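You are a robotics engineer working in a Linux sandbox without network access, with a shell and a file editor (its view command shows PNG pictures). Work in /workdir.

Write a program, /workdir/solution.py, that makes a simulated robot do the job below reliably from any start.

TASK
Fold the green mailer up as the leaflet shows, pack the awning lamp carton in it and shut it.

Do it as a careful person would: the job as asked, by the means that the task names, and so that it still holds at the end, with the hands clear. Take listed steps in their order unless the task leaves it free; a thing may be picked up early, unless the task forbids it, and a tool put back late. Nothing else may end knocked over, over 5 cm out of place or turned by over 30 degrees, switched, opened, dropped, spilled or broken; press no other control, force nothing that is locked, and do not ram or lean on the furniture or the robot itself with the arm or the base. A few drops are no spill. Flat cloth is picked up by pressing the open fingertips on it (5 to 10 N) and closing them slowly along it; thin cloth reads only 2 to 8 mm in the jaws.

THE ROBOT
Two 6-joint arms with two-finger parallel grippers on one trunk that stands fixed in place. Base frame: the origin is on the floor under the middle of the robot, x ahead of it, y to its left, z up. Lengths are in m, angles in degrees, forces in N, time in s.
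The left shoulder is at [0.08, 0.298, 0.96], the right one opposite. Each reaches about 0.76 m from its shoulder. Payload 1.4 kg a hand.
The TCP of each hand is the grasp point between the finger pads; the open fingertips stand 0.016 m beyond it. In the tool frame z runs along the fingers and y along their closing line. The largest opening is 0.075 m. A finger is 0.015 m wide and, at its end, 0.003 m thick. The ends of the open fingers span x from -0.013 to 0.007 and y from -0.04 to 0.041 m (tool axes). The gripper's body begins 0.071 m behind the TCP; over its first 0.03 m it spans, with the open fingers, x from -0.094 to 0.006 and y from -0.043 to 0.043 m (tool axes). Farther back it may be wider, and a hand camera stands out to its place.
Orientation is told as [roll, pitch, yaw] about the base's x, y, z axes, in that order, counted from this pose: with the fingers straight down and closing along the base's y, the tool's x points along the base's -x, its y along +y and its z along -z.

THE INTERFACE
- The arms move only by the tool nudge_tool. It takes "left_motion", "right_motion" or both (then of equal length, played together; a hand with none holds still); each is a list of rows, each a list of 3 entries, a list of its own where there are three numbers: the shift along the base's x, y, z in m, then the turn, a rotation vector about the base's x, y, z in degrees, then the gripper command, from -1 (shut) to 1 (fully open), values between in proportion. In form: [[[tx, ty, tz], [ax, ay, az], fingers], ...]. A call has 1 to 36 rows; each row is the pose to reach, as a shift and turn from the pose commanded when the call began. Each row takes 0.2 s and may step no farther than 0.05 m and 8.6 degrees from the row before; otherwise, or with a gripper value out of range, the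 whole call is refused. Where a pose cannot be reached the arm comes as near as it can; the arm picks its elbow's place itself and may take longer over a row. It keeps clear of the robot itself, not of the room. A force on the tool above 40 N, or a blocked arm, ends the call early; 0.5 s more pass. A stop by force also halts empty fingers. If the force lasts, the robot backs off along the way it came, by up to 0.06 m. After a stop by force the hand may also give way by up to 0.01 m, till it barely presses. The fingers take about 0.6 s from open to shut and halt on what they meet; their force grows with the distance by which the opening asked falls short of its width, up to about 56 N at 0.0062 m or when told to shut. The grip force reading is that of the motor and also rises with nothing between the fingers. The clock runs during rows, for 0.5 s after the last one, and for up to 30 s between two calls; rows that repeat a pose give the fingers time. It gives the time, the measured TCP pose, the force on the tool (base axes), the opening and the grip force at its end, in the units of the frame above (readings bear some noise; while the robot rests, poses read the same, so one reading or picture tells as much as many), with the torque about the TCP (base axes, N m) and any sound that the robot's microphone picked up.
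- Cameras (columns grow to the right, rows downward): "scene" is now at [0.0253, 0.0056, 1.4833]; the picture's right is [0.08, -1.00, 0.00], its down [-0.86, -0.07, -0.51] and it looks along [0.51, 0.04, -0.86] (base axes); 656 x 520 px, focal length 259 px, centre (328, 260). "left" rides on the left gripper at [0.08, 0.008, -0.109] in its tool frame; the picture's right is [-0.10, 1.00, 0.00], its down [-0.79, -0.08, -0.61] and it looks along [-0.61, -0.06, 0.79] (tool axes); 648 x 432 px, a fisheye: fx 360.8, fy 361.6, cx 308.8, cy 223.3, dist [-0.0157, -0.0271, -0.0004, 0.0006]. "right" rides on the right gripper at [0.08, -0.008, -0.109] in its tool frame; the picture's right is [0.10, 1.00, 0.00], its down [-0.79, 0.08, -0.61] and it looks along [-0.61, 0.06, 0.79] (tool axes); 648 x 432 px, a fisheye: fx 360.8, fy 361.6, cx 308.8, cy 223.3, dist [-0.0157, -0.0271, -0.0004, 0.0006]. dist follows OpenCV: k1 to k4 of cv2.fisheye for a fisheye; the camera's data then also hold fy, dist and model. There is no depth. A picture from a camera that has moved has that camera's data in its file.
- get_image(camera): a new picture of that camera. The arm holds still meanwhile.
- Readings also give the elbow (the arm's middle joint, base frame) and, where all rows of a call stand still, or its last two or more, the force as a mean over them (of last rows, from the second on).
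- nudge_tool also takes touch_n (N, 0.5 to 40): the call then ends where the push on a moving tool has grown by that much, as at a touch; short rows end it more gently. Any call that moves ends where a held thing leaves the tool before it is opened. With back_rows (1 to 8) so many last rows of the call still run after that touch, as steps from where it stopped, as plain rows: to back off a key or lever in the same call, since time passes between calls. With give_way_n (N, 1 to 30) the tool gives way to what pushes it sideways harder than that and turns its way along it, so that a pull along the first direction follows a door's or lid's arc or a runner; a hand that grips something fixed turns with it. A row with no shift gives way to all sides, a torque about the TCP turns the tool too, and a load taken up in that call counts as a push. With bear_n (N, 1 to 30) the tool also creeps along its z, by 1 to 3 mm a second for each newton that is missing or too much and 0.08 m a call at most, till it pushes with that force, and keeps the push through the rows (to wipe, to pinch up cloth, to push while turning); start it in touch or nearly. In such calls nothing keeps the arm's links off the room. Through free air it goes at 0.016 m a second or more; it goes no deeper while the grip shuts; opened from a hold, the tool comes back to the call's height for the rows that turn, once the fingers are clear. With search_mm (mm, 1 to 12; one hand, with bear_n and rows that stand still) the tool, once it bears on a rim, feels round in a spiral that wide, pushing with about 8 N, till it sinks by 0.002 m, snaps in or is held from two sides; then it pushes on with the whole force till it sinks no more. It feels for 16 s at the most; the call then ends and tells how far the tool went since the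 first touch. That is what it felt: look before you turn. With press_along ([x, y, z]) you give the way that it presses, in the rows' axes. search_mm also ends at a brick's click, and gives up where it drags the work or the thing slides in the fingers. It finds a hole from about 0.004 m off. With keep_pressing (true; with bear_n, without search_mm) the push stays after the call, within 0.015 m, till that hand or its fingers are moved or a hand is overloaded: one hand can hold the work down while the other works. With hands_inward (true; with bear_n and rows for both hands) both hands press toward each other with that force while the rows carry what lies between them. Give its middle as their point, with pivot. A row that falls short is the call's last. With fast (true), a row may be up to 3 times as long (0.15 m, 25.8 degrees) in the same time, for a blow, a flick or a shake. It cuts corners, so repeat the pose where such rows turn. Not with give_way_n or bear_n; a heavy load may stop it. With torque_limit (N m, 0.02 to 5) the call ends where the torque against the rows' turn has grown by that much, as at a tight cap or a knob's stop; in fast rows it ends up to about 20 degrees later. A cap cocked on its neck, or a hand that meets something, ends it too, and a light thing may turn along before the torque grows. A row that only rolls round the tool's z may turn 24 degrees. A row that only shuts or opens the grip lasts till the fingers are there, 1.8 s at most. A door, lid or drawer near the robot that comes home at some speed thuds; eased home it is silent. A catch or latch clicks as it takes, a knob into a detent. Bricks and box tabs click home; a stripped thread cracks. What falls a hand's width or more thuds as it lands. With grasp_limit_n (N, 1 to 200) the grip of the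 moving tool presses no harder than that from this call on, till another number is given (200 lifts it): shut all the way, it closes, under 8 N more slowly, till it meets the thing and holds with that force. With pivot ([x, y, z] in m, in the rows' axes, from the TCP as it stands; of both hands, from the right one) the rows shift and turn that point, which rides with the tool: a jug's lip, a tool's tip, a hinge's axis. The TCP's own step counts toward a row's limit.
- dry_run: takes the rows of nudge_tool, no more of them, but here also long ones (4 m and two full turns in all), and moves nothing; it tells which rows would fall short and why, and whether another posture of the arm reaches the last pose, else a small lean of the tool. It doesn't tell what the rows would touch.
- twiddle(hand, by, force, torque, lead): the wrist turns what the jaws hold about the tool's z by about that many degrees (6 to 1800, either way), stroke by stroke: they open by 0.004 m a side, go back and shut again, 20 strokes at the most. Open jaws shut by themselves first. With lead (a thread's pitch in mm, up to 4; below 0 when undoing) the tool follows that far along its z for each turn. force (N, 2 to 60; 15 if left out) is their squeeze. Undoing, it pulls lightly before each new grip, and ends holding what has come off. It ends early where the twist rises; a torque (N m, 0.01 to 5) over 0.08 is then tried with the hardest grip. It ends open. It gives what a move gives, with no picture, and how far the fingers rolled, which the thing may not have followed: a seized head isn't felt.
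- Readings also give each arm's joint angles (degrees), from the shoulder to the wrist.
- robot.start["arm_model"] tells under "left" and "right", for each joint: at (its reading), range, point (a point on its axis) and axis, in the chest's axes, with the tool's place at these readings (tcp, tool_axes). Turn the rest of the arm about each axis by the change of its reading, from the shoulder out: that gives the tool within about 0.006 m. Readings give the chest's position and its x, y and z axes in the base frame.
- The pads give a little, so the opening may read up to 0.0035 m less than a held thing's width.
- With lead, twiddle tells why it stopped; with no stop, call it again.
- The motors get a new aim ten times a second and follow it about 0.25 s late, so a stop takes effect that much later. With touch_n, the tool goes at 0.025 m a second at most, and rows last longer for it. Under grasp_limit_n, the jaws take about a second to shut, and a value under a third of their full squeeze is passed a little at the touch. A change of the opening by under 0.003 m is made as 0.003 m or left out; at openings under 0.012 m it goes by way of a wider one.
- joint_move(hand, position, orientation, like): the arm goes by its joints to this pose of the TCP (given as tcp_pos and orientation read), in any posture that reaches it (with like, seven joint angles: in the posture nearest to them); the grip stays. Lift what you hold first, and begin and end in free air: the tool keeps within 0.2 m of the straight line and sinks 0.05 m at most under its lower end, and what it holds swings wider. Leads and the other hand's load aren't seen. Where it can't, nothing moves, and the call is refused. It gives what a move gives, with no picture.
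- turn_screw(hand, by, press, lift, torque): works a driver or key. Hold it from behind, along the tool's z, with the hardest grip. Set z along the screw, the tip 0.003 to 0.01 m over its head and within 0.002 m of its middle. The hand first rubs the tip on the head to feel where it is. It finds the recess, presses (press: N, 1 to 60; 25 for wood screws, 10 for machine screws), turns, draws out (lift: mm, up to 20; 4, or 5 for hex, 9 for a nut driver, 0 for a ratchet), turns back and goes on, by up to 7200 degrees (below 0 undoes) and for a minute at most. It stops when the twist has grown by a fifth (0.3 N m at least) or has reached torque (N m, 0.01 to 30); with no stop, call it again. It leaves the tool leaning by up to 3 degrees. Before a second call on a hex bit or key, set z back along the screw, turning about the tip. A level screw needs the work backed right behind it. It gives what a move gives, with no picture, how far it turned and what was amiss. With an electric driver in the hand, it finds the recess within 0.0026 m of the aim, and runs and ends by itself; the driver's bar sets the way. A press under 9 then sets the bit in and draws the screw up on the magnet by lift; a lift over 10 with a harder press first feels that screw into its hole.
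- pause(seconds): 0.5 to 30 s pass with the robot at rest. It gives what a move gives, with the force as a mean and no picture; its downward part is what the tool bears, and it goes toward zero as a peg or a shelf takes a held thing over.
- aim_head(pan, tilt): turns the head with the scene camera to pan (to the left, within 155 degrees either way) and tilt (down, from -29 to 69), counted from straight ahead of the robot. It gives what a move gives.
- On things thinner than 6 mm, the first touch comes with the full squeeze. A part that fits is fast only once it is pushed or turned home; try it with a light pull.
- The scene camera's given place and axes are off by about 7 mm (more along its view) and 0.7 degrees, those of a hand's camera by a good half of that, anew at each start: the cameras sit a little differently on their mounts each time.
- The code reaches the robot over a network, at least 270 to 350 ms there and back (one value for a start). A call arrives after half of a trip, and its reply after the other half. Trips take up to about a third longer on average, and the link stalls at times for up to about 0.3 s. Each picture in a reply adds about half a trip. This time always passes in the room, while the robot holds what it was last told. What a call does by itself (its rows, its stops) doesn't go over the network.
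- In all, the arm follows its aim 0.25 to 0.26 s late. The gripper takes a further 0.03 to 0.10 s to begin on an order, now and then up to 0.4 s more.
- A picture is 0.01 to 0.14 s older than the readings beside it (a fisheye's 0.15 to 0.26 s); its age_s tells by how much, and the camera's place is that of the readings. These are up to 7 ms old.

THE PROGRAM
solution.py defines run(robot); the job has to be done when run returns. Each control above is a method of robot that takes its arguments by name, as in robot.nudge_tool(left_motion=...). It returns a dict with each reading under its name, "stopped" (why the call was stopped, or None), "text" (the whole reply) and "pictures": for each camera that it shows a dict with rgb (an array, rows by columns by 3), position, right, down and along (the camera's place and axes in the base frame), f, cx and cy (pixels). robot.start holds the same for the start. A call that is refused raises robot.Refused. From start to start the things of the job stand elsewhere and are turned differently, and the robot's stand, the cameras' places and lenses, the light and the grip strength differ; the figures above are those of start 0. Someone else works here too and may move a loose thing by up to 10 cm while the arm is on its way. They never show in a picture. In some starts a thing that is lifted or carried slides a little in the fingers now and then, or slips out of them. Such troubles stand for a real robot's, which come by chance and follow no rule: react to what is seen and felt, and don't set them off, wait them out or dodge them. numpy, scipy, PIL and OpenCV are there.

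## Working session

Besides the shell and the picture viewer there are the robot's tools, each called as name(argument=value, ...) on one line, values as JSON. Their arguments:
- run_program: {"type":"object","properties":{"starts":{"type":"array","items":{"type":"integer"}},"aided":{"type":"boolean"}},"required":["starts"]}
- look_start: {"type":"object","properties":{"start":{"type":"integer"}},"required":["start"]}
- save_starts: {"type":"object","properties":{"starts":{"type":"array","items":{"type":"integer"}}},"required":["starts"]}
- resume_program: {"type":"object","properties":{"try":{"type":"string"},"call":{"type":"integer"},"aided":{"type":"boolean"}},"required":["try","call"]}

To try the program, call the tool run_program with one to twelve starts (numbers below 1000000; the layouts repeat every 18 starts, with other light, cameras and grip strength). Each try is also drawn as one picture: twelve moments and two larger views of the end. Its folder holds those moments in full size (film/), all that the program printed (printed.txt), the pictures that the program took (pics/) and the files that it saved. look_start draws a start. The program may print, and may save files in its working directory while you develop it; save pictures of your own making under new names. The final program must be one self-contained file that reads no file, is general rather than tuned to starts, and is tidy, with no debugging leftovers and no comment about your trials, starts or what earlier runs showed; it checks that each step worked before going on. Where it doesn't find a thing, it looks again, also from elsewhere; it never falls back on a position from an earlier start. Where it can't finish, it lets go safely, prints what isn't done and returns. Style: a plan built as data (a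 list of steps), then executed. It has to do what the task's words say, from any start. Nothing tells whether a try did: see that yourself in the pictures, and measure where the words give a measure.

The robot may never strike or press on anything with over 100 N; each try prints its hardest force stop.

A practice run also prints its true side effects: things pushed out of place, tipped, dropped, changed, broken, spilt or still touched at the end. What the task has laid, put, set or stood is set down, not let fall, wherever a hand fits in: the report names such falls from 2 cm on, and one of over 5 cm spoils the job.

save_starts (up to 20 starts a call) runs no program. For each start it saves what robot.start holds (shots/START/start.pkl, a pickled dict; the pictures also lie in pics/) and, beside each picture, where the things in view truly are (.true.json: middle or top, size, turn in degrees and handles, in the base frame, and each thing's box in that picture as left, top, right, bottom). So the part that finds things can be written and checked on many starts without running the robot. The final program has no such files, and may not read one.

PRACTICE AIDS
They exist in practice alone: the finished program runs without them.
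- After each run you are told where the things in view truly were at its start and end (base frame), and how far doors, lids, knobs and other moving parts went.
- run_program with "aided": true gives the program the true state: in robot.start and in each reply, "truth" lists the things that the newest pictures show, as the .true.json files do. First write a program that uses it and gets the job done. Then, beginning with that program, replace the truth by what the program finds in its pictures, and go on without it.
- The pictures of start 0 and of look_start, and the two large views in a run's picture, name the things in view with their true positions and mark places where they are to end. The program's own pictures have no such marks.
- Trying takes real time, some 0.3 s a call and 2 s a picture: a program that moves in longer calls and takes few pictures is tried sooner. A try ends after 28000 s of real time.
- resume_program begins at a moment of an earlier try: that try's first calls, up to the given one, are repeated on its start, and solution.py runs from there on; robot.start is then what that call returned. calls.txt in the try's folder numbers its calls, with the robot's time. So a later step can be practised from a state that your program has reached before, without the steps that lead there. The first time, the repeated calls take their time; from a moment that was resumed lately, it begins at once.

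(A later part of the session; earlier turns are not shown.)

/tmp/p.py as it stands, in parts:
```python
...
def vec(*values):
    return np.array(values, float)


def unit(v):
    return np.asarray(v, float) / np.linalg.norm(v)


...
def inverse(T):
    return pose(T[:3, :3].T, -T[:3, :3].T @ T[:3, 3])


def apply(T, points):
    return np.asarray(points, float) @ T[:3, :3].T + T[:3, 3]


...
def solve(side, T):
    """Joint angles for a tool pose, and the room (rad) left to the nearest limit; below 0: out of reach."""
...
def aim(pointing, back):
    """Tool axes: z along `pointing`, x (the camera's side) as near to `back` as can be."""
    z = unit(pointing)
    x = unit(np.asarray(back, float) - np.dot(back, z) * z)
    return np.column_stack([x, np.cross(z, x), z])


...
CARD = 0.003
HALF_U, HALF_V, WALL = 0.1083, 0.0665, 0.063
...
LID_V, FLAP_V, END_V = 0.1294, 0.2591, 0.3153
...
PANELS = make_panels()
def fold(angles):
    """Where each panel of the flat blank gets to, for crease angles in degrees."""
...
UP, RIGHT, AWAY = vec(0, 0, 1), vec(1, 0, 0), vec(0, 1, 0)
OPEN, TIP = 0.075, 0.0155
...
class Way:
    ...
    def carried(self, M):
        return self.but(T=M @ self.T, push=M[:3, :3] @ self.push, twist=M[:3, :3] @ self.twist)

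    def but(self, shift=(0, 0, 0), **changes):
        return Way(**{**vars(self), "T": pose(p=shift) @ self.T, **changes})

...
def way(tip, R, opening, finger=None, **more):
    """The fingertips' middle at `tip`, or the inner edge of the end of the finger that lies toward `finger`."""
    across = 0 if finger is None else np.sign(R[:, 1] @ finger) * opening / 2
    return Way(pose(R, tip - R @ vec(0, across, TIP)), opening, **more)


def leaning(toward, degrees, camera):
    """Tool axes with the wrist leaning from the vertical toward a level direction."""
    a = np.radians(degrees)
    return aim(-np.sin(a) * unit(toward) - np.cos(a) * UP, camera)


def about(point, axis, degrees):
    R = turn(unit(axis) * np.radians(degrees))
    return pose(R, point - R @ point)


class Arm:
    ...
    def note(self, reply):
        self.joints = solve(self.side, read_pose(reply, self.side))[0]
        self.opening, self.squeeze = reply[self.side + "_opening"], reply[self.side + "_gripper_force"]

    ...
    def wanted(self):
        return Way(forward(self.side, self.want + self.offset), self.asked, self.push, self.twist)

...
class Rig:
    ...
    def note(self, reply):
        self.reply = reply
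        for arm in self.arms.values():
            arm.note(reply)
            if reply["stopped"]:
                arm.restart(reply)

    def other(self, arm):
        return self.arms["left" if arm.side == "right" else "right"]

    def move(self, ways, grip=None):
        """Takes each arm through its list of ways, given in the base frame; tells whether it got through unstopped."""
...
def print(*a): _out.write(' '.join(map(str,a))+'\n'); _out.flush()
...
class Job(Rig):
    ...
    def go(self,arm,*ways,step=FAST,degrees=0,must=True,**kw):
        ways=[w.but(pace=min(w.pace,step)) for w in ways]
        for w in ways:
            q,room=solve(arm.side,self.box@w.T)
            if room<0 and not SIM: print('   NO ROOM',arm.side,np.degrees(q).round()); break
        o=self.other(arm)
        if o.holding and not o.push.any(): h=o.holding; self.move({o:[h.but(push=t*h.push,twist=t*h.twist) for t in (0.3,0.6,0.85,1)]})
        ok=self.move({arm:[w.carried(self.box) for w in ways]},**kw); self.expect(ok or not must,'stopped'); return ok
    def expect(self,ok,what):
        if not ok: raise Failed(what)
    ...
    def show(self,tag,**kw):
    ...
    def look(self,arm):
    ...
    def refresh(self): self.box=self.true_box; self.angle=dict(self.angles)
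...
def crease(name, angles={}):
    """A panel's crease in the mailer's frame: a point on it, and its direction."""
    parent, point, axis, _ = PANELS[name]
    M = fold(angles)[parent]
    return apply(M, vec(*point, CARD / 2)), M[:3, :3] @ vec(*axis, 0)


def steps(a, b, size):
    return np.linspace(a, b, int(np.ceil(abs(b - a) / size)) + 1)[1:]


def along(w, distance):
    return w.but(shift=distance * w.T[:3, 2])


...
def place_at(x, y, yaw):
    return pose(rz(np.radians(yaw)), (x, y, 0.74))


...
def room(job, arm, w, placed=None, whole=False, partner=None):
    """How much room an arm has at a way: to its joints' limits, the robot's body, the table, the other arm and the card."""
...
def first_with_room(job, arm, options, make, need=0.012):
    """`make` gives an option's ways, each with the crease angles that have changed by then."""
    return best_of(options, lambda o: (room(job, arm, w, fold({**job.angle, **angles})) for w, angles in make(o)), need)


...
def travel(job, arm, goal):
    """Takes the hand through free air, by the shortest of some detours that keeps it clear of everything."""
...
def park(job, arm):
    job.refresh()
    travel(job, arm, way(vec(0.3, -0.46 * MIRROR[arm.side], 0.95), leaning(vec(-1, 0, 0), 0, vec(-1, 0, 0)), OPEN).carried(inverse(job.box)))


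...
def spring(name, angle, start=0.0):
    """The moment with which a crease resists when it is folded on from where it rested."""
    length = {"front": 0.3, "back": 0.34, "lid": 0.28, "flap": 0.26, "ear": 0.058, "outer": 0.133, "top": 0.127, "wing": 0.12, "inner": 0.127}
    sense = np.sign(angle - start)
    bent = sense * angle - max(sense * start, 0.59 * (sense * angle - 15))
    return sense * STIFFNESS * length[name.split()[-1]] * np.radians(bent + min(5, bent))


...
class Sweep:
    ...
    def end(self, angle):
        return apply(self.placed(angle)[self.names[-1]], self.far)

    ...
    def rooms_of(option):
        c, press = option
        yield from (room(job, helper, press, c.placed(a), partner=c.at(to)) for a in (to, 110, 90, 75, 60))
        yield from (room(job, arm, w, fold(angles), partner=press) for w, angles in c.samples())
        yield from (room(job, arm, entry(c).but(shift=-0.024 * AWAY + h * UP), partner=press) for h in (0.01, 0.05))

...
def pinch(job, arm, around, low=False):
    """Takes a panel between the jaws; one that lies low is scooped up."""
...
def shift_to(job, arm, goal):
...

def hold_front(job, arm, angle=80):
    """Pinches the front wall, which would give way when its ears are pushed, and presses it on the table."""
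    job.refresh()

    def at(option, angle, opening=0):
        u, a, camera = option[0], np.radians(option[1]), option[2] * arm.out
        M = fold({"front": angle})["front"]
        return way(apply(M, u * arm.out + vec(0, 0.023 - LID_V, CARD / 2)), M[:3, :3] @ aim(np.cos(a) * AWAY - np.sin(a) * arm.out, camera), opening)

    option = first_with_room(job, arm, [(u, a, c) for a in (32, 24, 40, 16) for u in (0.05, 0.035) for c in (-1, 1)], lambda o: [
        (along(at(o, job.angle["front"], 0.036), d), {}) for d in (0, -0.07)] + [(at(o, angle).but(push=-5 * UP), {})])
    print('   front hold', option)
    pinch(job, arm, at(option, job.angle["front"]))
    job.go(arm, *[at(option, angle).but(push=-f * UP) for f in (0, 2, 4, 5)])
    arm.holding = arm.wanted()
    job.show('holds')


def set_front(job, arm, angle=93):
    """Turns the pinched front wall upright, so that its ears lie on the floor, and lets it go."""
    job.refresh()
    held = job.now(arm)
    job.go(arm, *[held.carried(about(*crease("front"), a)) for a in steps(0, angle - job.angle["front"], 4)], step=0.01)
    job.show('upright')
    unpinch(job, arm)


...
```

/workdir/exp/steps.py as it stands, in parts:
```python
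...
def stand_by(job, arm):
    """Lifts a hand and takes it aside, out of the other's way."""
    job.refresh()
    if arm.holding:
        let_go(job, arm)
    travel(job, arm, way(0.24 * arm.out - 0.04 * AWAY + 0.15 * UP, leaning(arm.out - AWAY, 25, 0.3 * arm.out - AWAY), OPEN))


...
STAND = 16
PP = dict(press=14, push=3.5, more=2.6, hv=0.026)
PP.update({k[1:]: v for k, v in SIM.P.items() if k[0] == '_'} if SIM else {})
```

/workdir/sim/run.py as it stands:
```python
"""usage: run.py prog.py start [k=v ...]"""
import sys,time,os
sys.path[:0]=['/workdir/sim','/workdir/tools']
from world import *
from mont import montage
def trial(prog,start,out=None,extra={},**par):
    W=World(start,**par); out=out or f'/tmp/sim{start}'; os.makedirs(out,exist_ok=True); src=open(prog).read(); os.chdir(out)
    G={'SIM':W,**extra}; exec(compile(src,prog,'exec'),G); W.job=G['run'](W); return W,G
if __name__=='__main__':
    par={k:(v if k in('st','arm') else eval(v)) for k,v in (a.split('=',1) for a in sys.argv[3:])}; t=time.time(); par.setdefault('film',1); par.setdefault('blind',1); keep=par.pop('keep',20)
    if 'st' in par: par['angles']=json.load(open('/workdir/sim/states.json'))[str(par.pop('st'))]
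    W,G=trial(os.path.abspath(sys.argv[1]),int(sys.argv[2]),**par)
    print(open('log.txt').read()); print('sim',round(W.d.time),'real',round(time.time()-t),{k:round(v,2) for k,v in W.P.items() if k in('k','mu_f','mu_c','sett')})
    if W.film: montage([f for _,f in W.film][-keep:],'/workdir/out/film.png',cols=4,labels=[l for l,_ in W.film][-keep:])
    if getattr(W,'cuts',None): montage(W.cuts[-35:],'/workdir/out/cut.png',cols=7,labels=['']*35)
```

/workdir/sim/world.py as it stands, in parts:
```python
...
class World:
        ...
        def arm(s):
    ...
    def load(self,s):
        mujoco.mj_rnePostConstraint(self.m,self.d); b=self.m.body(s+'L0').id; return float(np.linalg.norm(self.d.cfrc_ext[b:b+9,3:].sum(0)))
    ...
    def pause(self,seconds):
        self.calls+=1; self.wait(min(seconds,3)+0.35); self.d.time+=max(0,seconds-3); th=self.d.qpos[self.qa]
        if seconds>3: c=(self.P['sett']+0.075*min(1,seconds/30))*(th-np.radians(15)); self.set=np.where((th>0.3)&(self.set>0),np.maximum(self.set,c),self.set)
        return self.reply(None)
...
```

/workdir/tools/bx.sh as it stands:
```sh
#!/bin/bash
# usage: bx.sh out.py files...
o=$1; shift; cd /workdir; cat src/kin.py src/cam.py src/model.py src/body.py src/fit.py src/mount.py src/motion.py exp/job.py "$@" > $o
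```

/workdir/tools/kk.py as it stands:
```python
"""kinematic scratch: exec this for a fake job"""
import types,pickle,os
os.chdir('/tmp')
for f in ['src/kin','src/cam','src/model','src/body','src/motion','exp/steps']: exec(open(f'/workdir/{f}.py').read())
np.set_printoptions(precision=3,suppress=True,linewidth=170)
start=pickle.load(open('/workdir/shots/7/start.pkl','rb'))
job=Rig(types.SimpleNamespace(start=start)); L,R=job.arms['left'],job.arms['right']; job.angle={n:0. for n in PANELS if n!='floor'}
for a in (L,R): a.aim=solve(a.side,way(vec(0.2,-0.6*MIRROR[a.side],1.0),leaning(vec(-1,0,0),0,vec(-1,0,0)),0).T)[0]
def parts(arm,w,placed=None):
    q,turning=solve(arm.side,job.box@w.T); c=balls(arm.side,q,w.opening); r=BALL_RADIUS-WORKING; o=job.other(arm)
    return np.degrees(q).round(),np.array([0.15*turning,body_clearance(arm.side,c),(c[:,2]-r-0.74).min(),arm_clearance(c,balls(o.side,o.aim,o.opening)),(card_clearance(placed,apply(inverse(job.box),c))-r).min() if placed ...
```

View /workdir/out/film.png

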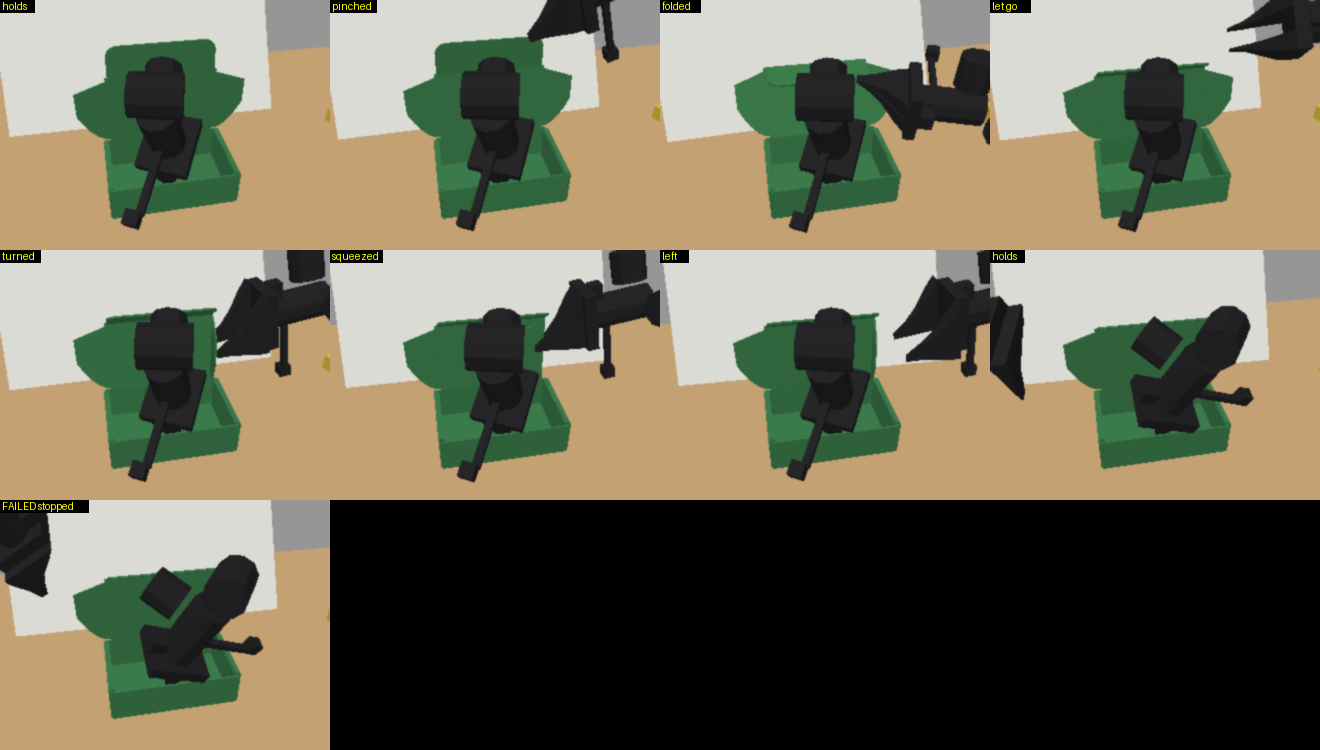

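```bash
cd /workdir; cat > tools/scan.py <<'E'
"""room of a step's best option over box places: exec after kk"""
SIM=None
exec(open('/workdir/tools/kk.py').read()); exec(open('/workdir/exp/end.py').read())
import json
STATES=json.load(open('/workdir/sim/states.json')); job.refresh=lambda:None; job.memo={}
class Done(Exception): pass
def best_of(options,rooms_of,need=0.012):
    best,most=None,-9
    for o in options:
        least=9
        for f in rooms_of(o):
            least=min(least,f)
            if least<=most: break
        if least>most: best,most=o,least
    raise Done(most,best)
def probe(place,st,f,*args):
    job.box=place_at(*place); job.angle={**{n:0. for n in PANELS if n!='floor'},**(STATES[st] if isinstance(st,str) else st)}
    try: f(job,*args)
    except Done as e: return e.args
E
cat > /tmp/s.py <<'E'
exec(open('/workdir/tools/scan.py').read())
for x in (.33,.37,.41):
  for y in (.19,.12,.06):
    print(x,y,' | '.join(f"{yaw} L{a[0]*1e3:.0f}{a[1]} R{b[0]*1e3:.0f}{b[1]}".replace(', ',',') for yaw in (-90,-75,-60) for a,b in [(probe((x,y,yaw),'bf',fold_wing,L),probe((x,y,yaw),'bf',fold_wing,R))]))
E
python3 /tmp/s.py
```

```text
0.33 0.19 -90 L-13(40,1,0) R10(80,1,0) | -75 L16(50,-1,0) R6(70,1,0) | -60 L24(60,-1,0) R-172(60,-1,0)
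0.33 0.12 -90 L10(40,-1,0) R6(70,1,15) | -75 L24(60,-1,0) R12(60,-1,0) | -60 L14(50,-1,15) R-146(40,-1,0)
0.33 0.06 -90 L24(60,-1,0) R6(70,1,8) | -75 L16(50,-1,15) R5(50,-1,0) | -60 L6(70,1,15) R-127(40,-1,0)
0.37 0.19 -90 L-49(40,1,0) R10(80,1,0) | -75 L11(50,-1,0) R-47(80,1,0) | -60 L24(60,-1,0) R-228(50,-1,0)
0.37 0.12 -90 L-4(40,-1,0) R6(70,1,8) | -75 L24(60,-1,0) R-68(70,-1,0) | -60 L6(70,1,8) R-199(40,-1,0)
0.37 0.06 -90 L16(50,-1,0) R6(70,1,8) | -75 L16(50,-1,15) R-70(50,-1,0) | -60 L6(70,1,15) R-180(40,1,0)
0.41 0.19 -90 L-76(40,1,0) R10(80,1,0) | -75 L5(40,-1,0) R-96(80,-1,0) | -60 L24(60,-1,0) R-287(50,-1,0)
0.41 0.12 -90 L-51(40,-1,0) R6(70,1,0) | -75 L24(60,-1,0) R-120(60,-1,0) | -60 L6(70,1,8) R-256(40,-1,0)
0.41 0.06 -90 L-12(40,-1,0) R10(40,-1,0) | -75 L15(50,-1,8) R-120(50,-1,0) | -60 L6(70,1,15) R-234(40,1,0)
```

```bash
cd /workdir; python3 - <<'E'
s=open('exp/steps.py').read()
a=s.index("def hold_front("); b=s.index("def set_front(")
s=s[:a]+'''def hold_front(job, arm, angle=80, force=5, goal=None):
    """Pinches the front wall, draws the mailer to a place by it, and presses it on the table."""
    job.refresh()
    moved = np.eye(4) if goal is None else inverse(job.box) @ goal

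    def at(option, angle, opening=0):
        u, a, camera = option[0], np.radians(option[1]), option[2] * arm.out
        M = fold({"front": angle})["front"]
        return way(apply(M, u * arm.out + vec(0, 0.023 - LID_V, CARD / 2)), M[:3, :3] @ aim(np.cos(a) * AWAY - np.sin(a) * arm.out, camera), opening)

    def rooms_of(o):
        yield from (room(job, arm, along(at(o, job.angle["front"], 0.036), d), fold(job.angle)) for d in (0, -0.07))
        yield room(job, arm, at(o, angle).but(push=-force * UP).carried(moved))

    option = best_of([(u, a, c) for a in (32, 24, 40, 16) for u in (0.05, 0.035) for c in (-1, 1)], rooms_of)
    print('   front hold', option)
    pinch(job, arm, at(option, job.angle["front"]))
    if goal is not None:
        shift_to(job, arm, goal)
    job.go(arm, *[at(option, angle).but(push=-f * force * UP) for f in (0, 0.4, 0.8, 1)])
    arm.holding = arm.wanted()
    job.show('holds')


'''+s[b:]
open('exp/steps.py','w').write(s)
E
cat >> exp/end.py <<'E'


def close_lid(job, arm):
    """With the lid's far corner between the open fingers, lowers the lid and turns the tuck flap in behind the front wall."""
    job.refresh()
    start = dict(job.angle)
    rest = start["flap"]

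    def angles(lid):
        return {**start, "lid": lid, "flap": np.interp(lid, (start["lid"], 15, 45, 58, 72, 80), (rest, rest + 8, 86, 114, 114, 100))}

    def at(lid, option, loaded=True):
        u, slant, camera = option
        now = angles(lid)
        placed = fold(now)
        rear = apply(placed["lid"], u * arm.out + (FLAP_V - 0.032) * AWAY)
        front = apply(placed["flap"], u * arm.out + (FLAP_V + 0.032) * AWAY)
        across = unit(rear - front)
        R = aim(np.cross(across, RIGHT) * np.cos(np.radians(slant)) - np.sin(np.radians(slant)) * arm.out, camera * arm.out)
        on_flap = spring("flap", now["flap"], rest) / 0.032 * placed["flap"][:3, 2]
        hinge = crease("lid", now)[0]
        on_lid = max(0, spring("lid", lid, start["lid"]) - np.cross(front - hinge, on_flap)[0]) / (FLAP_V - LID_V - 0.032)
        return way((rear + front) / 2, R, np.linalg.norm(rear - front), push=loaded * (on_flap + on_lid * placed["lid"][:3, 2]))

    options = [(u, slant, camera) for slant in (0, 10, 20) for u in (0.0, 0.03) for camera in (1, -1)]
    option = first_with_room(job, arm, options, lambda o: [(at(a, o), angles(a)) for a in (72, 58, 30, start["lid"])] + [
        (along(at(start["lid"], o), -0.04).but(opening=OPEN), {})])
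    print('   close', option)
    above = at(start["lid"], option, False)
    travel(job, arm, along(above, -0.04).but(opening=OPEN))
    job.look(arm)
    job.go(arm, above.but(opening=above.opening + 0.008), *[at(a, option) for a in steps(start["lid"], 45, 4)], step=0.012, grip=200)
    job.show('lowered')
    job.go(arm, *[at(a, option) for a in steps(45, 60, 1.5)], step=0.008)
    job.show('turned in')
    job.go(arm, *[at(a, option) for a in steps(60, 72, 1.5)], step=0.008)
    job.show('entered')
    R = at(72, option).T[:3, :3]

    def pressing(lid, force):
        M = fold({**start, "lid": lid})["lid"]
        return way(apply(M, option[0] * arm.out + (FLAP_V - 0.032) * AWAY), R0, OPEN, AWAY, push=force * M[:3, 2])

    R0 = about(vec(0, 0, 0), RIGHT, -22)[:3, :3] @ R
    job.go(arm, pressing(73, 3), *[pressing(a, 4) for a in steps(73, 90, 2)], pressing(90, 6), step=0.008)
    job.show('shut')
    job.note(job.robot.pause(seconds=30))
    job.go(arm, pressing(90, 0), pressing(90, 0).but(shift=0.06 * UP))
    job.show('left')


def back_up(job, arm):
    """Sets the shut fingers behind the back wall, so that the box cannot slide away."""
    job.refresh()
    options = [way(0.01 * arm.out + vec(0, HALF_V + 0.006, 0.03), leaning(np.cos(a) * arm.out + np.sin(a) * AWAY, lean, camera * UP), 0)
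               for lean in (70, 60, 50) for a in np.radians((25, 18, 32)) for camera in (-1, 1)]
    w = first_with_room(job, arm, options, lambda w: [(w, {}), (w.but(shift=0.02 * AWAY + 0.03 * arm.out), {})], 0.008)
    travel(job, arm, w.but(shift=0.02 * AWAY + 0.03 * arm.out))
    job.look(arm)
    job.go(arm, w.but(shift=0.01 * AWAY), w, step=0.01)
    job.show('backs')
E
cat > exp/m7.py <<'E'
def plan(job):
    L,R=job.arms['left'],job.arms['right']
    return [(hold_front,L,90,10),(fold_flap,R),(fold_wing,R),(stand_by,R),(unpinch,L),(stand_by,L),(hold_front,R,90,10,place_at(.37,.12,-70)),(fold_wing,L),(stand_by,L),(unpinch,R),(stand_by,R),
     (back_up,R),(close_lid,L),(park,L),(park,R)]
def main(job):
    P=plan(job); a,b=(SIM and SIM.P.get('range')) or globals().get('RANGE',(0,99))
    if SIM: [(park(job,x),job.look(x)) for x in job.arms.values()]
    for k,(f,*args) in list(enumerate(P))[a:b]:
        print('==',k,f.__name__,args[0].side,args[1] if len(args)>1 and isinstance(args[1],str) else ''); f(job,*args)
E
tools/bx.sh /tmp/p.py exp/steps.py exp/end.py exp/m7.py; python3 sim/run.py /tmp/p.py 5 film=1 keep=16 err=0.001 st=b place=[.42,.19,-90] range=[0,11] contacts=1 "view={'eye':(-.1,-.5,.5),'at':(0,.03,.11),'f':380}" | cut -c1-170
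cat > /tmp/s.py <<'E'
exec(open('/workdir/tools/scan.py').read())
for x in (.33,.37,.41):
  for y in (.19,.12,.06):
    print(x,y,' | '.join(f"{yaw} L{a[0]*1e3:.0f}{a[1]} R{b[0]*1e3:.0f}{b[1]} bL{c[0]*1e3:.0f} bR{d[0]*1e3:.0f}".replace(', ',',') for yaw in (-105,-90,-70) for a,b,c,d in [[probe((x,y,yaw),'c',f,a) for f in (close_lid,back_up) for a in (L,R)]]))
E
python3 /tmp/s.py
```

```text
== 0 hold_front left 
   option 1 of 16 0.023
   front hold (0.05, 32, 1)
[9] pinched 15s @421,190,-90 l[-50,-66,42]w2 front=90 back=88 LFE=90 LBE=90 LO=90 LT=90 LI=90 RFE=90 RBE=90 RO=90 RT=90 RI=90
       front|L1:52.6 front|L4:52.5 front|L5:3.6 front|L2:3.5 floor|table:0.8
[10] holds 16s @421,189,-89 l[-50,-66,42]w2 
       front|L4:52.5 front|L1:50.4 floor|table:18.2 front|L2:5.4 front|L5:3.6
== 1 fold_flap right 
   option 6 of 18 0.024
   flap (-22, 70, -1)
[15] pinched 28s @421,189,-89 l[-50,-66,42]w2 back=85 flap=8
       flap|R4:55.8 flap|R1:55.0 front|L4:53.9 front|L1:48.9 floor|table:20.7 front|L2:6.5 front|L5:2.6
[16] folded 33s @435,194,-90 l[-44,-69,43]w2 r[66,71,175]w2 front=87 lid=-18 flap=121 LW=-4
       flap|R4:57.4 flap|R1:54.5 front|L1:53.1 front|L4:49.5 floor|table:11.1 front|L5:6.5 front|L2:2.9 R back ear|R top:2.9 L back ear|L top:2.9
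[18] let go 38s @435,193,-89 l[-45,-68,42]w2 lid=-6 flap=60
       front|L4:52.1 front|L1:50.7 floor|table:17.5 front|L2:5.6 front|L5:3.7
== 2 fold_wing right 
   option 20 of 30 0.01
   wing (80, 1, 0)
[21] turned 47s @433,193,-89 tilt(1, 1) l[-45,-68,42]w2 r[98,67,138]w48 lid=-2 RW=94
       front|L1:55.6 front|L4:51.2 floor|table:12.1 front|L5:6.3 R wing|R1:3.6 front|L2:2.2
[22] squeezed 50s @436,201,-87 l[-46,-68,41]w2 r[89,81,136]w6 RW=163
       front|L1:54.6 front|L4:50.1 R wing|R1:23.1 floor|table:18.8 lid|R4:18.6 R wing|R4:6.7 front|L5:5.9 front|L2:1.8
[24] left 64s @434,201,-87 l[-46,-68,41]w2 r[145,66,138]w75 back=89 lid=-5 RW=102
       front|L1:53.8 front|L4:49.5 front|L5:6.4 floor|table:5.9 front|L2:2.2
== 3 stand_by right 
== 4 unpinch left 
[26] let go 70s @433,199,-88 l[-79,-70,111]w30 r[236,-34,148]w75 
       floor|table:0.8
== 5 stand_by left 
== 6 hold_front right 
   option 1 of 16 0.023
   front hold (0.05, 32, 1)
[32] pinched 84s @437,199,-89 l[-241,-49,151]w75 r[50,-68,42]w2 lid=-2
       front|R1:52.9 front|R4:50.6 front|R5:5.1 front|R2:3.2 floor|table:0.7
[33] dragged 86s @366,118,-69 l[-294,130,151]w75 r[50,-69,42]w2 
       front|R1:39.3 front|R5:32.1 front|R4:26.3 front|R2:10.9
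[34] holds 88s @363,117,-69 l[-293,136,151]w75 r[50,-66,41]w2 front=91
       front|R4:53.2 front|R1:50.4 floor|table:10.2 front|R2:5.1 front|R5:3.3
== 7 fold_wing left 
   option 5 of 30 0.018
   wing (60, -1, 15)
[37] turned 99s @369,113,-69 l[-93,56,141]w50 r[51,-66,39]w2 lid=-5 LW=93
       front|R4:55.7 front|R1:50.1 floor|table:7.5 front|R2:5.6 L wing|L1:2.6 front|R5:1.1
[38] squeezed 103s @374,105,-71 l[-84,72,140]w4 r[50,-66,39]w2 lid=-0 flap=56 LW=176
       front|R4:56.5 front|R1:50.6 L wing|L1:25.0 L4|lid:15.3 floor|table:13.6 L wing|L4:9.2 front|R2:5.7 front|R5:1.3 flap|R15:1.1
[40] left 116s @376,104,-70 l[-142,56,140]w75 r[49,-66,38]w2 lid=-4 LW=103
       front|R4:53.7 front|R1:49.2 floor|table:11.8 front|R2:6.0 front|R5:3.0
== 8 stand_by left 
   travel spare 0.0 [np.float64(0.037), np.float64(-0.041)]
   TEXT 41 left hand out of reach, approached as far as the arm can: rows 16 (left: the arm would meet the robot's body)
[41] FAILED stopped 120s @376,106,-70 l[-214,-19,146]w75 r[49,-66,38]w2 
       front|R4:53.6 front|R1:49.2 floor|table:11.3 front|R2:6.0 front|R5:3.2

sim 120 real 21 {'k': 1.2, 'mu_f': 0.59, 'mu_c': 0.46, 'sett': 0.59}
0.33 0.19 -105 L-163(0.0,10,-1) R-128(0.03,20,-1) bL-19 bR-9 | -90 L-160(0.0,20,1) R-237(0.03,20,-1) bL-9 bR-12 | -70 L-155(0.0,20,1) R-376(0.03,20,-1) bL-9 bR-99
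0.33 0.12 -105 L-161(0.0,20,-1) R-120(0.0,20,-1) bL-14 bR-9 | -90 L-158(0.03,20,1) R-188(0.03,20,-1) bL-9 bR-9 | -70 L-126(0.03,20,-1) R-310(0.03,20,-1) bL-9 bR-54
0.33 0.06 -105 L-173(0.03,20,-1) R-131(0.0,20,-1) bL-13 bR-9 | -90 L-155(0.0,20,-1) R-155(0.03,20,-1) bL-9 bR-9 | -70 L-116(0.03,20,-1) R-262(0.03,20,-1) bL-9 bR-19
0.37 0.19 -105 L-191(0.0,20,-1) R-176(0.03,20,-1) bL-44 bR-9 | -90 L-161(0.0,20,-1) R-290(0.03,20,-1) bL-14 bR-12 | -70 L-154(0.0,20,1) R-432(0.03,20,-1) bL-9 bR-143
0.37 0.12 -105 L-207(0.0,20,-1) R-140(0.03,20,-1) bL-19 bR-9 | -90 L-159(0.03,20,-1) R-241(0.03,20,-1) bL-12 bR-12 | -70 L-150(0.03,20,1) R-365(0.03,20,-1) bL-9 bR-99
0.37 0.06 -105 L-228(0.03,20,-1) R-136(0.03,20,-1) bL-19 bR-9 | -90 L-165(0.03,20,-1) R-207(0.03,20,-1) bL-9 bR-10 | -70 L-146(0.0,20,-1) R-318(0.03,20,-1) bL-9 bR-69
0.41 0.19 -105 L-249(0.0,20,-1) R-228(0.03,20,-1) bL-62 bR-9 | -90 L-212(0.0,20,-1) R-346(0.03,20,-1) bL-19 bR-38 | -70 L-156(0.0,20,-1) R-491(0.03,20,-1) bL-9 bR-191
0.41 0.12 -105 L-265(0.0,20,-1) R-192(0.03,20,-1) bL-53 bR-9 | -90 L-213(0.03,20,-1) R-297(0.03,20,-1) bL-12 bR-12 | -70 L-151(0.0,20,-1) R-424(0.03,20,-1) bL-9 bR-147
0.41 0.06 -105 L-287(0.03,20,-1) R-169(0.03,20,-1) bL-58 bR-9 | -90 L-221(0.03,20,-1) R-263(0.03,20,-1) bL-12 bR-12 | -70 L-145(0.0,20,-1) R-377(0.03,20,-1) bL-9 bR-117
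```

```bash
cd /workdir; python3 - <<'E'
s=open('exp/end.py').read()
s=s[:s.index("def close_lid(")]+'''def close_lid(job, arm, half=48, entered=72):
    """One finger presses on the tuck flap and so lowers the lid. Then the other hand backs the box up, the second finger
    takes the lid over, and the first turns the flap in behind the front wall. At last the lid is pressed home."""
    job.refresh()
    start, helper = dict(job.angle), job.other(arm)
    rest = start["flap"]

    def angles(lid):
        return {**start, "lid": lid, "flap": np.interp(lid, (start["lid"], 15, half, 58, entered), (rest, rest + 8, max(88, rest + 20), PP['tuck'], PP['tuck']))}

    def axes(lean, option):
        return aim(about(vec(0, 0, 0), RIGHT, lean)[:3, :3] @ -UP - np.tan(np.radians(option[2])) * arm.out, option[3] * arm.out)

    def at(lid, option, loaded=True):
        now = angles(lid)
        placed = fold(now)
        R = axes(np.clip(lid + now["flap"] / 2 - 90, option[1], 32), option)
        across, normal = R[:, 1] * np.sign(R[1, 1]), placed["lid"][:3, 2]
        front = apply(placed["flap"], option[0] * arm.out + (FLAP_V + 0.032) * AWAY)
        span = -apply(inverse(placed["lid"]), front)[2] / (across @ normal)
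        on_flap = spring("flap", now["flap"], rest) / 0.032 * placed["flap"][:3, 2]
        hinge = crease("lid", now)[0]
        on_lid = (lid >= half) * max(0, spring("lid", lid, start["lid"]) - np.cross(front - hinge, on_flap)[0]) / np.linalg.norm((front + span * across - hinge)[1:])
        return way(front, R, min(OPEN, span + 0.002 * max(0, half - lid)), -AWAY, push=loaded * (on_flap + on_lid * normal))

    def pressing(lid, force):
        M = fold({**start, "lid": lid})["lid"]
        return way(apply(M, option[0] * arm.out + (FLAP_V - 0.03) * AWAY), axes(np.interp(lid, (entered, 85), (28, 10)), option), 0.06, AWAY, push=force * M[:3, 2])

    def backing(posture):
        toward, camera = (np.sin(a) * helper.out - np.cos(a) * AWAY for a in np.radians((posture[0], posture[2])))
        return way(vec(0, HALF_V + 0.007, 0.035) + posture[3] * helper.out, leaning(toward, posture[1], camera), 0)

    options = [(u, lean, slant, camera) for lean in (8, 16, 24) for slant in (10, 20, 0) for u in (-0.01,) for camera in (1, -1)]
    option = first_with_room(job, arm, options, lambda o: [(at(a, o), angles(a)) for a in (start["lid"], entered, 58, 30)] + [
        (at(start["lid"], o).but(shift=0.03 * UP), {})])
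    above = at(start["lid"], option, False)
    travel(job, arm, above.but(shift=0.03 * UP))
    job.look(arm)
    job.go(arm, above.but(shift=0.008 * UP), *[at(a, option) for a in steps(start["lid"], half, 3)], step=0.012, grip=200)
    job.show('lowered')
    job.refresh()
    posture = best_of([(b, lean, c, u) for u in (0.02, 0.04) for b in (100, 110, 90) for lean in (30, 40, 20) for c in (90, 130, 50, -90)], lambda p: (
        room(job, helper, backing(p).but(shift=h * (UP + 0.3 * AWAY)), fold(angles(half)), partner=at(a, option)) for h, a in ((0, 58), (0, half), (0.05, half))))
    print('   close', option, posture)
    stop = backing(posture)
    travel(job, helper, stop.but(shift=0.05 * UP + 0.025 * AWAY))
    job.look(helper)
    job.go(helper, stop.but(shift=0.012 * AWAY), stop, step=0.008)
    job.show('backs')
    for a, b, tag in ((half, 60, 'turned in'), (60, entered, 'entered')):
        ways = [at(lid, option).but(pace=0.008) for lid in steps(a, b, 1)]
        stops = [stop.but(push=-max(0, w.push[1] + 0.25 * (w.push[2] - 1.2)) * AWAY) for w in ways]
        job.expect(job.move({arm: [w.carried(job.box) for w in ways], helper: [w.carried(job.box) for w in stops]}), 'stopped')
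        job.show(tag)
    job.expect(job.move({arm: [pressing(entered + 1, 3).but(pace=0.004).carried(job.box)] * 2, helper: [stop.carried(job.box)] * 2}), 'stopped')
    job.go(arm, *[pressing(a, 4) for a in steps(entered + 1, 90, 2)], pressing(90, 6), step=0.008)
    job.show('shut')
    job.go(helper, stop.but(shift=0.012 * AWAY), stop.but(shift=0.06 * UP + 0.025 * AWAY))
    job.note(job.robot.pause(seconds=30))
    job.go(arm, pressing(90, 0), pressing(90, 0).but(shift=0.06 * UP))
    job.show('left')
'''
open('exp/end.py','w').write(s)
s=open('exp/steps.py').read()
s=s.replace("hv=0.026)","hv=0.026, tuck=116)")
s=s.replace('''    travel(job, arm, way(0.24 * arm.out - 0.04 * AWAY + 0.15 * UP, leaning(arm.out - AWAY, 25, 0.3 * arm.out - AWAY), OPEN))''',
'''    travel(job, arm, first_with_room(job, arm, [way(0.24 * arm.out + v * AWAY + 0.15 * UP, leaning(arm.out - AWAY, 25, 0.3 * arm.out - AWAY), OPEN)
                                                for v in (-0.04, 0, 0.04, 0.08)], lambda w: [(w, {})], 0.025))''')
open('exp/steps.py','w').write(s)
s=open('exp/m7.py').read()
s=s.replace("(back_up,R),","")
open('exp/m7.py','w').write(s)
E
cat > /tmp/s.py <<'E'
exec(open('/workdir/tools/scan.py').read())
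for x in (.33,.37,.41):
  for y in (.19,.12,.06):
    print(x,y,' | '.join(f"{yaw} L{a[0]*1e3:.0f}{a[1][1:]} R{b[0]*1e3:.0f}{b[1][1:]}".replace(', ',',') for yaw in (-105,-90,-70) for a,b in [[probe((x,y,yaw),'c',f,a) for f in (close_lid,) for a in (L,R)]]))
E
python3 /tmp/s.py
```

```text
0.33 0.19 -105 L29(8,10,1) R-103(24,20,1) | -90 L31(8,10,1) R-82(8,20,-1) | -70 L30(8,20,1) R-53(24,20,-1)
0.33 0.12 -105 L-1(24,20,-1) R-39(24,20,1) | -90 L5(16,20,1) R-41(24,20,1) | -70 L-9(8,20,1) R-11(24,20,-1)
0.33 0.06 -105 L-19(8,10,-1) R27(24,20,1) | -90 L-25(8,20,-1) R26(24,20,1) | -70 L-32(16,20,1) R18(24,20,1)
0.37 0.19 -105 L31(16,10,1) R-117(8,20,-1) | -90 L31(16,10,1) R-71(24,20,-1) | -70 L30(8,20,1) R-82(24,20,-1)
0.37 0.12 -105 L15(8,20,-1) R-63(24,20,1) | -90 L15(8,20,-1) R-60(8,20,-1) | -70 L-19(8,20,1) R-3(24,20,-1)
0.37 0.06 -105 L-5(8,20,-1) R13(24,20,1) | -90 L-21(8,20,-1) R12(24,20,1) | -70 L-45(8,20,1) R10(24,20,-1)
0.41 0.19 -105 L31(16,10,1) R-106(8,20,-1) | -90 L31(16,10,1) R-76(24,20,-1) | -70 L30(16,20,1) R-114(24,20,-1)
0.41 0.12 -105 L22(16,20,1) R-89(24,20,1) | -90 L18(16,20,1) R-49(24,20,-1) | -70 L-13(8,20,1) R-62(24,20,-1)
0.41 0.06 -105 L-3(24,20,-1) R-43(24,20,1) | -90 L-14(8,10,-1) R-37(16,20,-1) | -70 L-33(8,20,1) R7(24,20,-1)
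```

```bash
cd /workdir; sed -i 's/place_at(.37,.12,-70)/place_at(.38,.17,-66)/' exp/m7.py; tools/bx.sh /tmp/p.py exp/steps.py exp/end.py exp/m7.py; python3 sim/run.py /tmp/p.py 5 film=1 keep=16 err=0.001 st=c place=[.38,.17,-66] range=[11,14] contacts=1 "view={'eye':(-.5,-.15,.25),'at':(0,.03,.11),'f':420}" | cut -c1-190
```

```text
== 11 close_lid left 
   travel spare -0.007 [np.float64(0.038), np.float64(0.02)]
[7] lowered 15s @393,176,-66 l[11,-39,134]w44 front=90 back=91 lid=48 flap=78 LFE=90 LBE=90 LO=90 LT=90 LI=90 LW=96 RFE=90 RBE=90 RO=90 RT=90 RI=90 RW=96
       floor|table:3.4 L1|lid:1.8 flap|L4:1.6 back|R top:0.9 back|L top:0.9
   option 65 of 72 -0.078
   close (-0.01, 8, 10, 1) (90, 40, 130, 0.04)
   travel spare 0.0 [np.float64(0.038), np.float64(-0.09)]
   TEXT 9 right hand out of reach, approached as far as the arm can: rows 30 (the arm would meet the other arm)
[9] FAILED stopped 24s @393,176,-66 l[11,-40,134]w44 r[99,42,98]w0 
       floor|table:3.0 flap|L4:2.0 L1|lid:1.0 back|L top:0.7 back|R top:0.7

sim 24 real 4 {'k': 1.2, 'mu_f': 0.59, 'mu_c': 0.46, 'sett': 0.59}
```

```bash
cd /workdir; cat > /tmp/s.py <<'E'
exec(open('/workdir/tools/scan.py').read())
import itertools
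def test(place):
    job.box=place_at(*place); job.angle={**{n:0. for n in PANELS if n!='floor'},**STATES['c']}; arm,helper=L,R
    start=dict(job.angle); rest=start['flap']; half,entered=48,72
    def angles(lid): return {**start, "lid": lid, "flap": np.interp(lid, (start["lid"], 15, half, 58, entered), (rest, rest + 8, max(88, rest + 20), PP['tuck'], PP['tuck']))}
    def axes(lean, option): return aim(about(vec(0, 0, 0), RIGHT, lean)[:3, :3] @ -UP - np.tan(np.radians(option[2])) * arm.out, option[3] * arm.out)
    def at(lid, option):
        now = angles(lid); placed = fold(now)
        R = axes(np.clip(lid + now["flap"] / 2 - 90, option[1], 32), option)
        across, normal = R[:, 1] * np.sign(R[1, 1]), placed["lid"][:3, 2]
        front = apply(placed["flap"], option[0] * arm.out + (FLAP_V + 0.032) * AWAY)
        span = -apply(inverse(placed["lid"]), front)[2] / (across @ normal)
        return way(front, R, min(OPEN, span + 0.002 * max(0, half - lid)), -AWAY)
    def backing(posture):
        toward, camera = (np.sin(a) * helper.out - np.cos(a) * AWAY for a in np.radians((posture[0], posture[2])))
        return way(vec(0, HALF_V + 0.007, 0.035) + posture[3] * helper.out, leaning(toward, posture[1], camera), 0)
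    A=[(f,o) for o in itertools.product((0.0,-0.03),(16,26),(10,20,32),(1,-1)) for f in [min(room(job,arm,at(a,o),fold(angles(a))) for a in (start['lid'],48,72))] if f>0.005]
    save=L.aim; L.aim=L.joints=solve('left',way(vec(0.2,0.6,1.0),leaning(vec(-1,0,0),0,vec(-1,0,0)),0).T)[0]
    B=[(f,p) for p in itertools.product((95,110,125),(30,45,58),(90,140,180,-90),(0.03,0.06)) for f in [room(job,helper,backing(p),fold(angles(half)))] if f>0.0]
    out=sorted([(round(1e3*min(f,g,room(job,helper,backing(p),partner=at(48,o)),room(job,helper,backing(p),partner=at(60,o)))),o,p) for f,o in A for g,p in B if p[3]+o[0]<0.035],reverse=True)
    print(place,len(A),len(B),out[:3])
for x in (.36,.41):
  for y in (.19,.13):
    for yaw in (-110,-90,-70): test((x,y,yaw))
E
python3 /tmp/s.py
```

```text
(0.36, 0.19, -110) 20 23 [(26, (0.0, 26, 20, 1), (125, 58, 90, 0.03)), (26, (0.0, 26, 10, 1), (125, 58, 90, 0.03)), (26, (0.0, 16, 20, 1), (125, 58, 90, 0.03))]
(0.36, 0.19, -90) 20 9 [(9, (-0.03, 26, 32, 1), (95, 45, 90, 0.06)), (9, (-0.03, 26, 32, 1), (95, 30, 90, 0.06)), (9, (-0.03, 26, 20, 1), (95, 45, 90, 0.06))]
(0.36, 0.19, -70) 10 0 []
(0.36, 0.13, -110) 8 24 [(27, (0.0, 26, 32, 1), (125, 45, 90, 0.03)), (27, (0.0, 16, 32, 1), (125, 45, 90, 0.03)), (26, (0.0, 26, 32, 1), (125, 58, 90, 0.03))]
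(0.36, 0.13, -90) 13 15 [(16, (0.0, 26, 32, 1), (110, 45, 90, 0.03)), (16, (0.0, 26, 20, 1), (110, 45, 90, 0.03)), (16, (0.0, 16, 32, 1), (110, 45, 90, 0.03))]
(0.36, 0.13, -70) 4 4 [(8, (-0.03, 16, 32, 1), (95, 45, 90, 0.06)), (6, (-0.03, 26, 32, 1), (95, 58, 90, 0.06)), (6, (-0.03, 26, 32, 1), (95, 45, 90, 0.06))]
(0.41, 0.19, -110) 20 18 [(17, (-0.03, 26, 20, 1), (110, 45, 90, 0.06)), (17, (-0.03, 26, 10, 1), (110, 45, 90, 0.06)), (17, (-0.03, 26, 10, -1), (110, 45, 90, 0.06))]
(0.41, 0.19, -90) 20 3 [(9, (-0.03, 26, 32, 1), (95, 45, 90, 0.06)), (9, (-0.03, 26, 20, 1), (95, 45, 90, 0.06)), (9, (-0.03, 26, 20, -1), (95, 45, 90, 0.06))]
(0.41, 0.19, -70) 10 0 []
(0.41, 0.13, -110) 17 23 [(21, (-0.03, 16, 20, 1), (125, 58, 90, 0.06)), (19, (-0.03, 16, 20, 1), (125, 45, 90, 0.06)), (19, (-0.03, 16, 20, 1), (110, 30, 90, 0.06))]
(0.41, 0.13, -90) 14 4 [(9, (-0.03, 26, 32, 1), (95, 45, 90, 0.06)), (9, (-0.03, 26, 32, 1), (95, 30, 90, 0.06)), (9, (-0.03, 26, 20, -1), (95, 45, 90, 0.06))]
(0.41, 0.13, -70) 4 0 []
```

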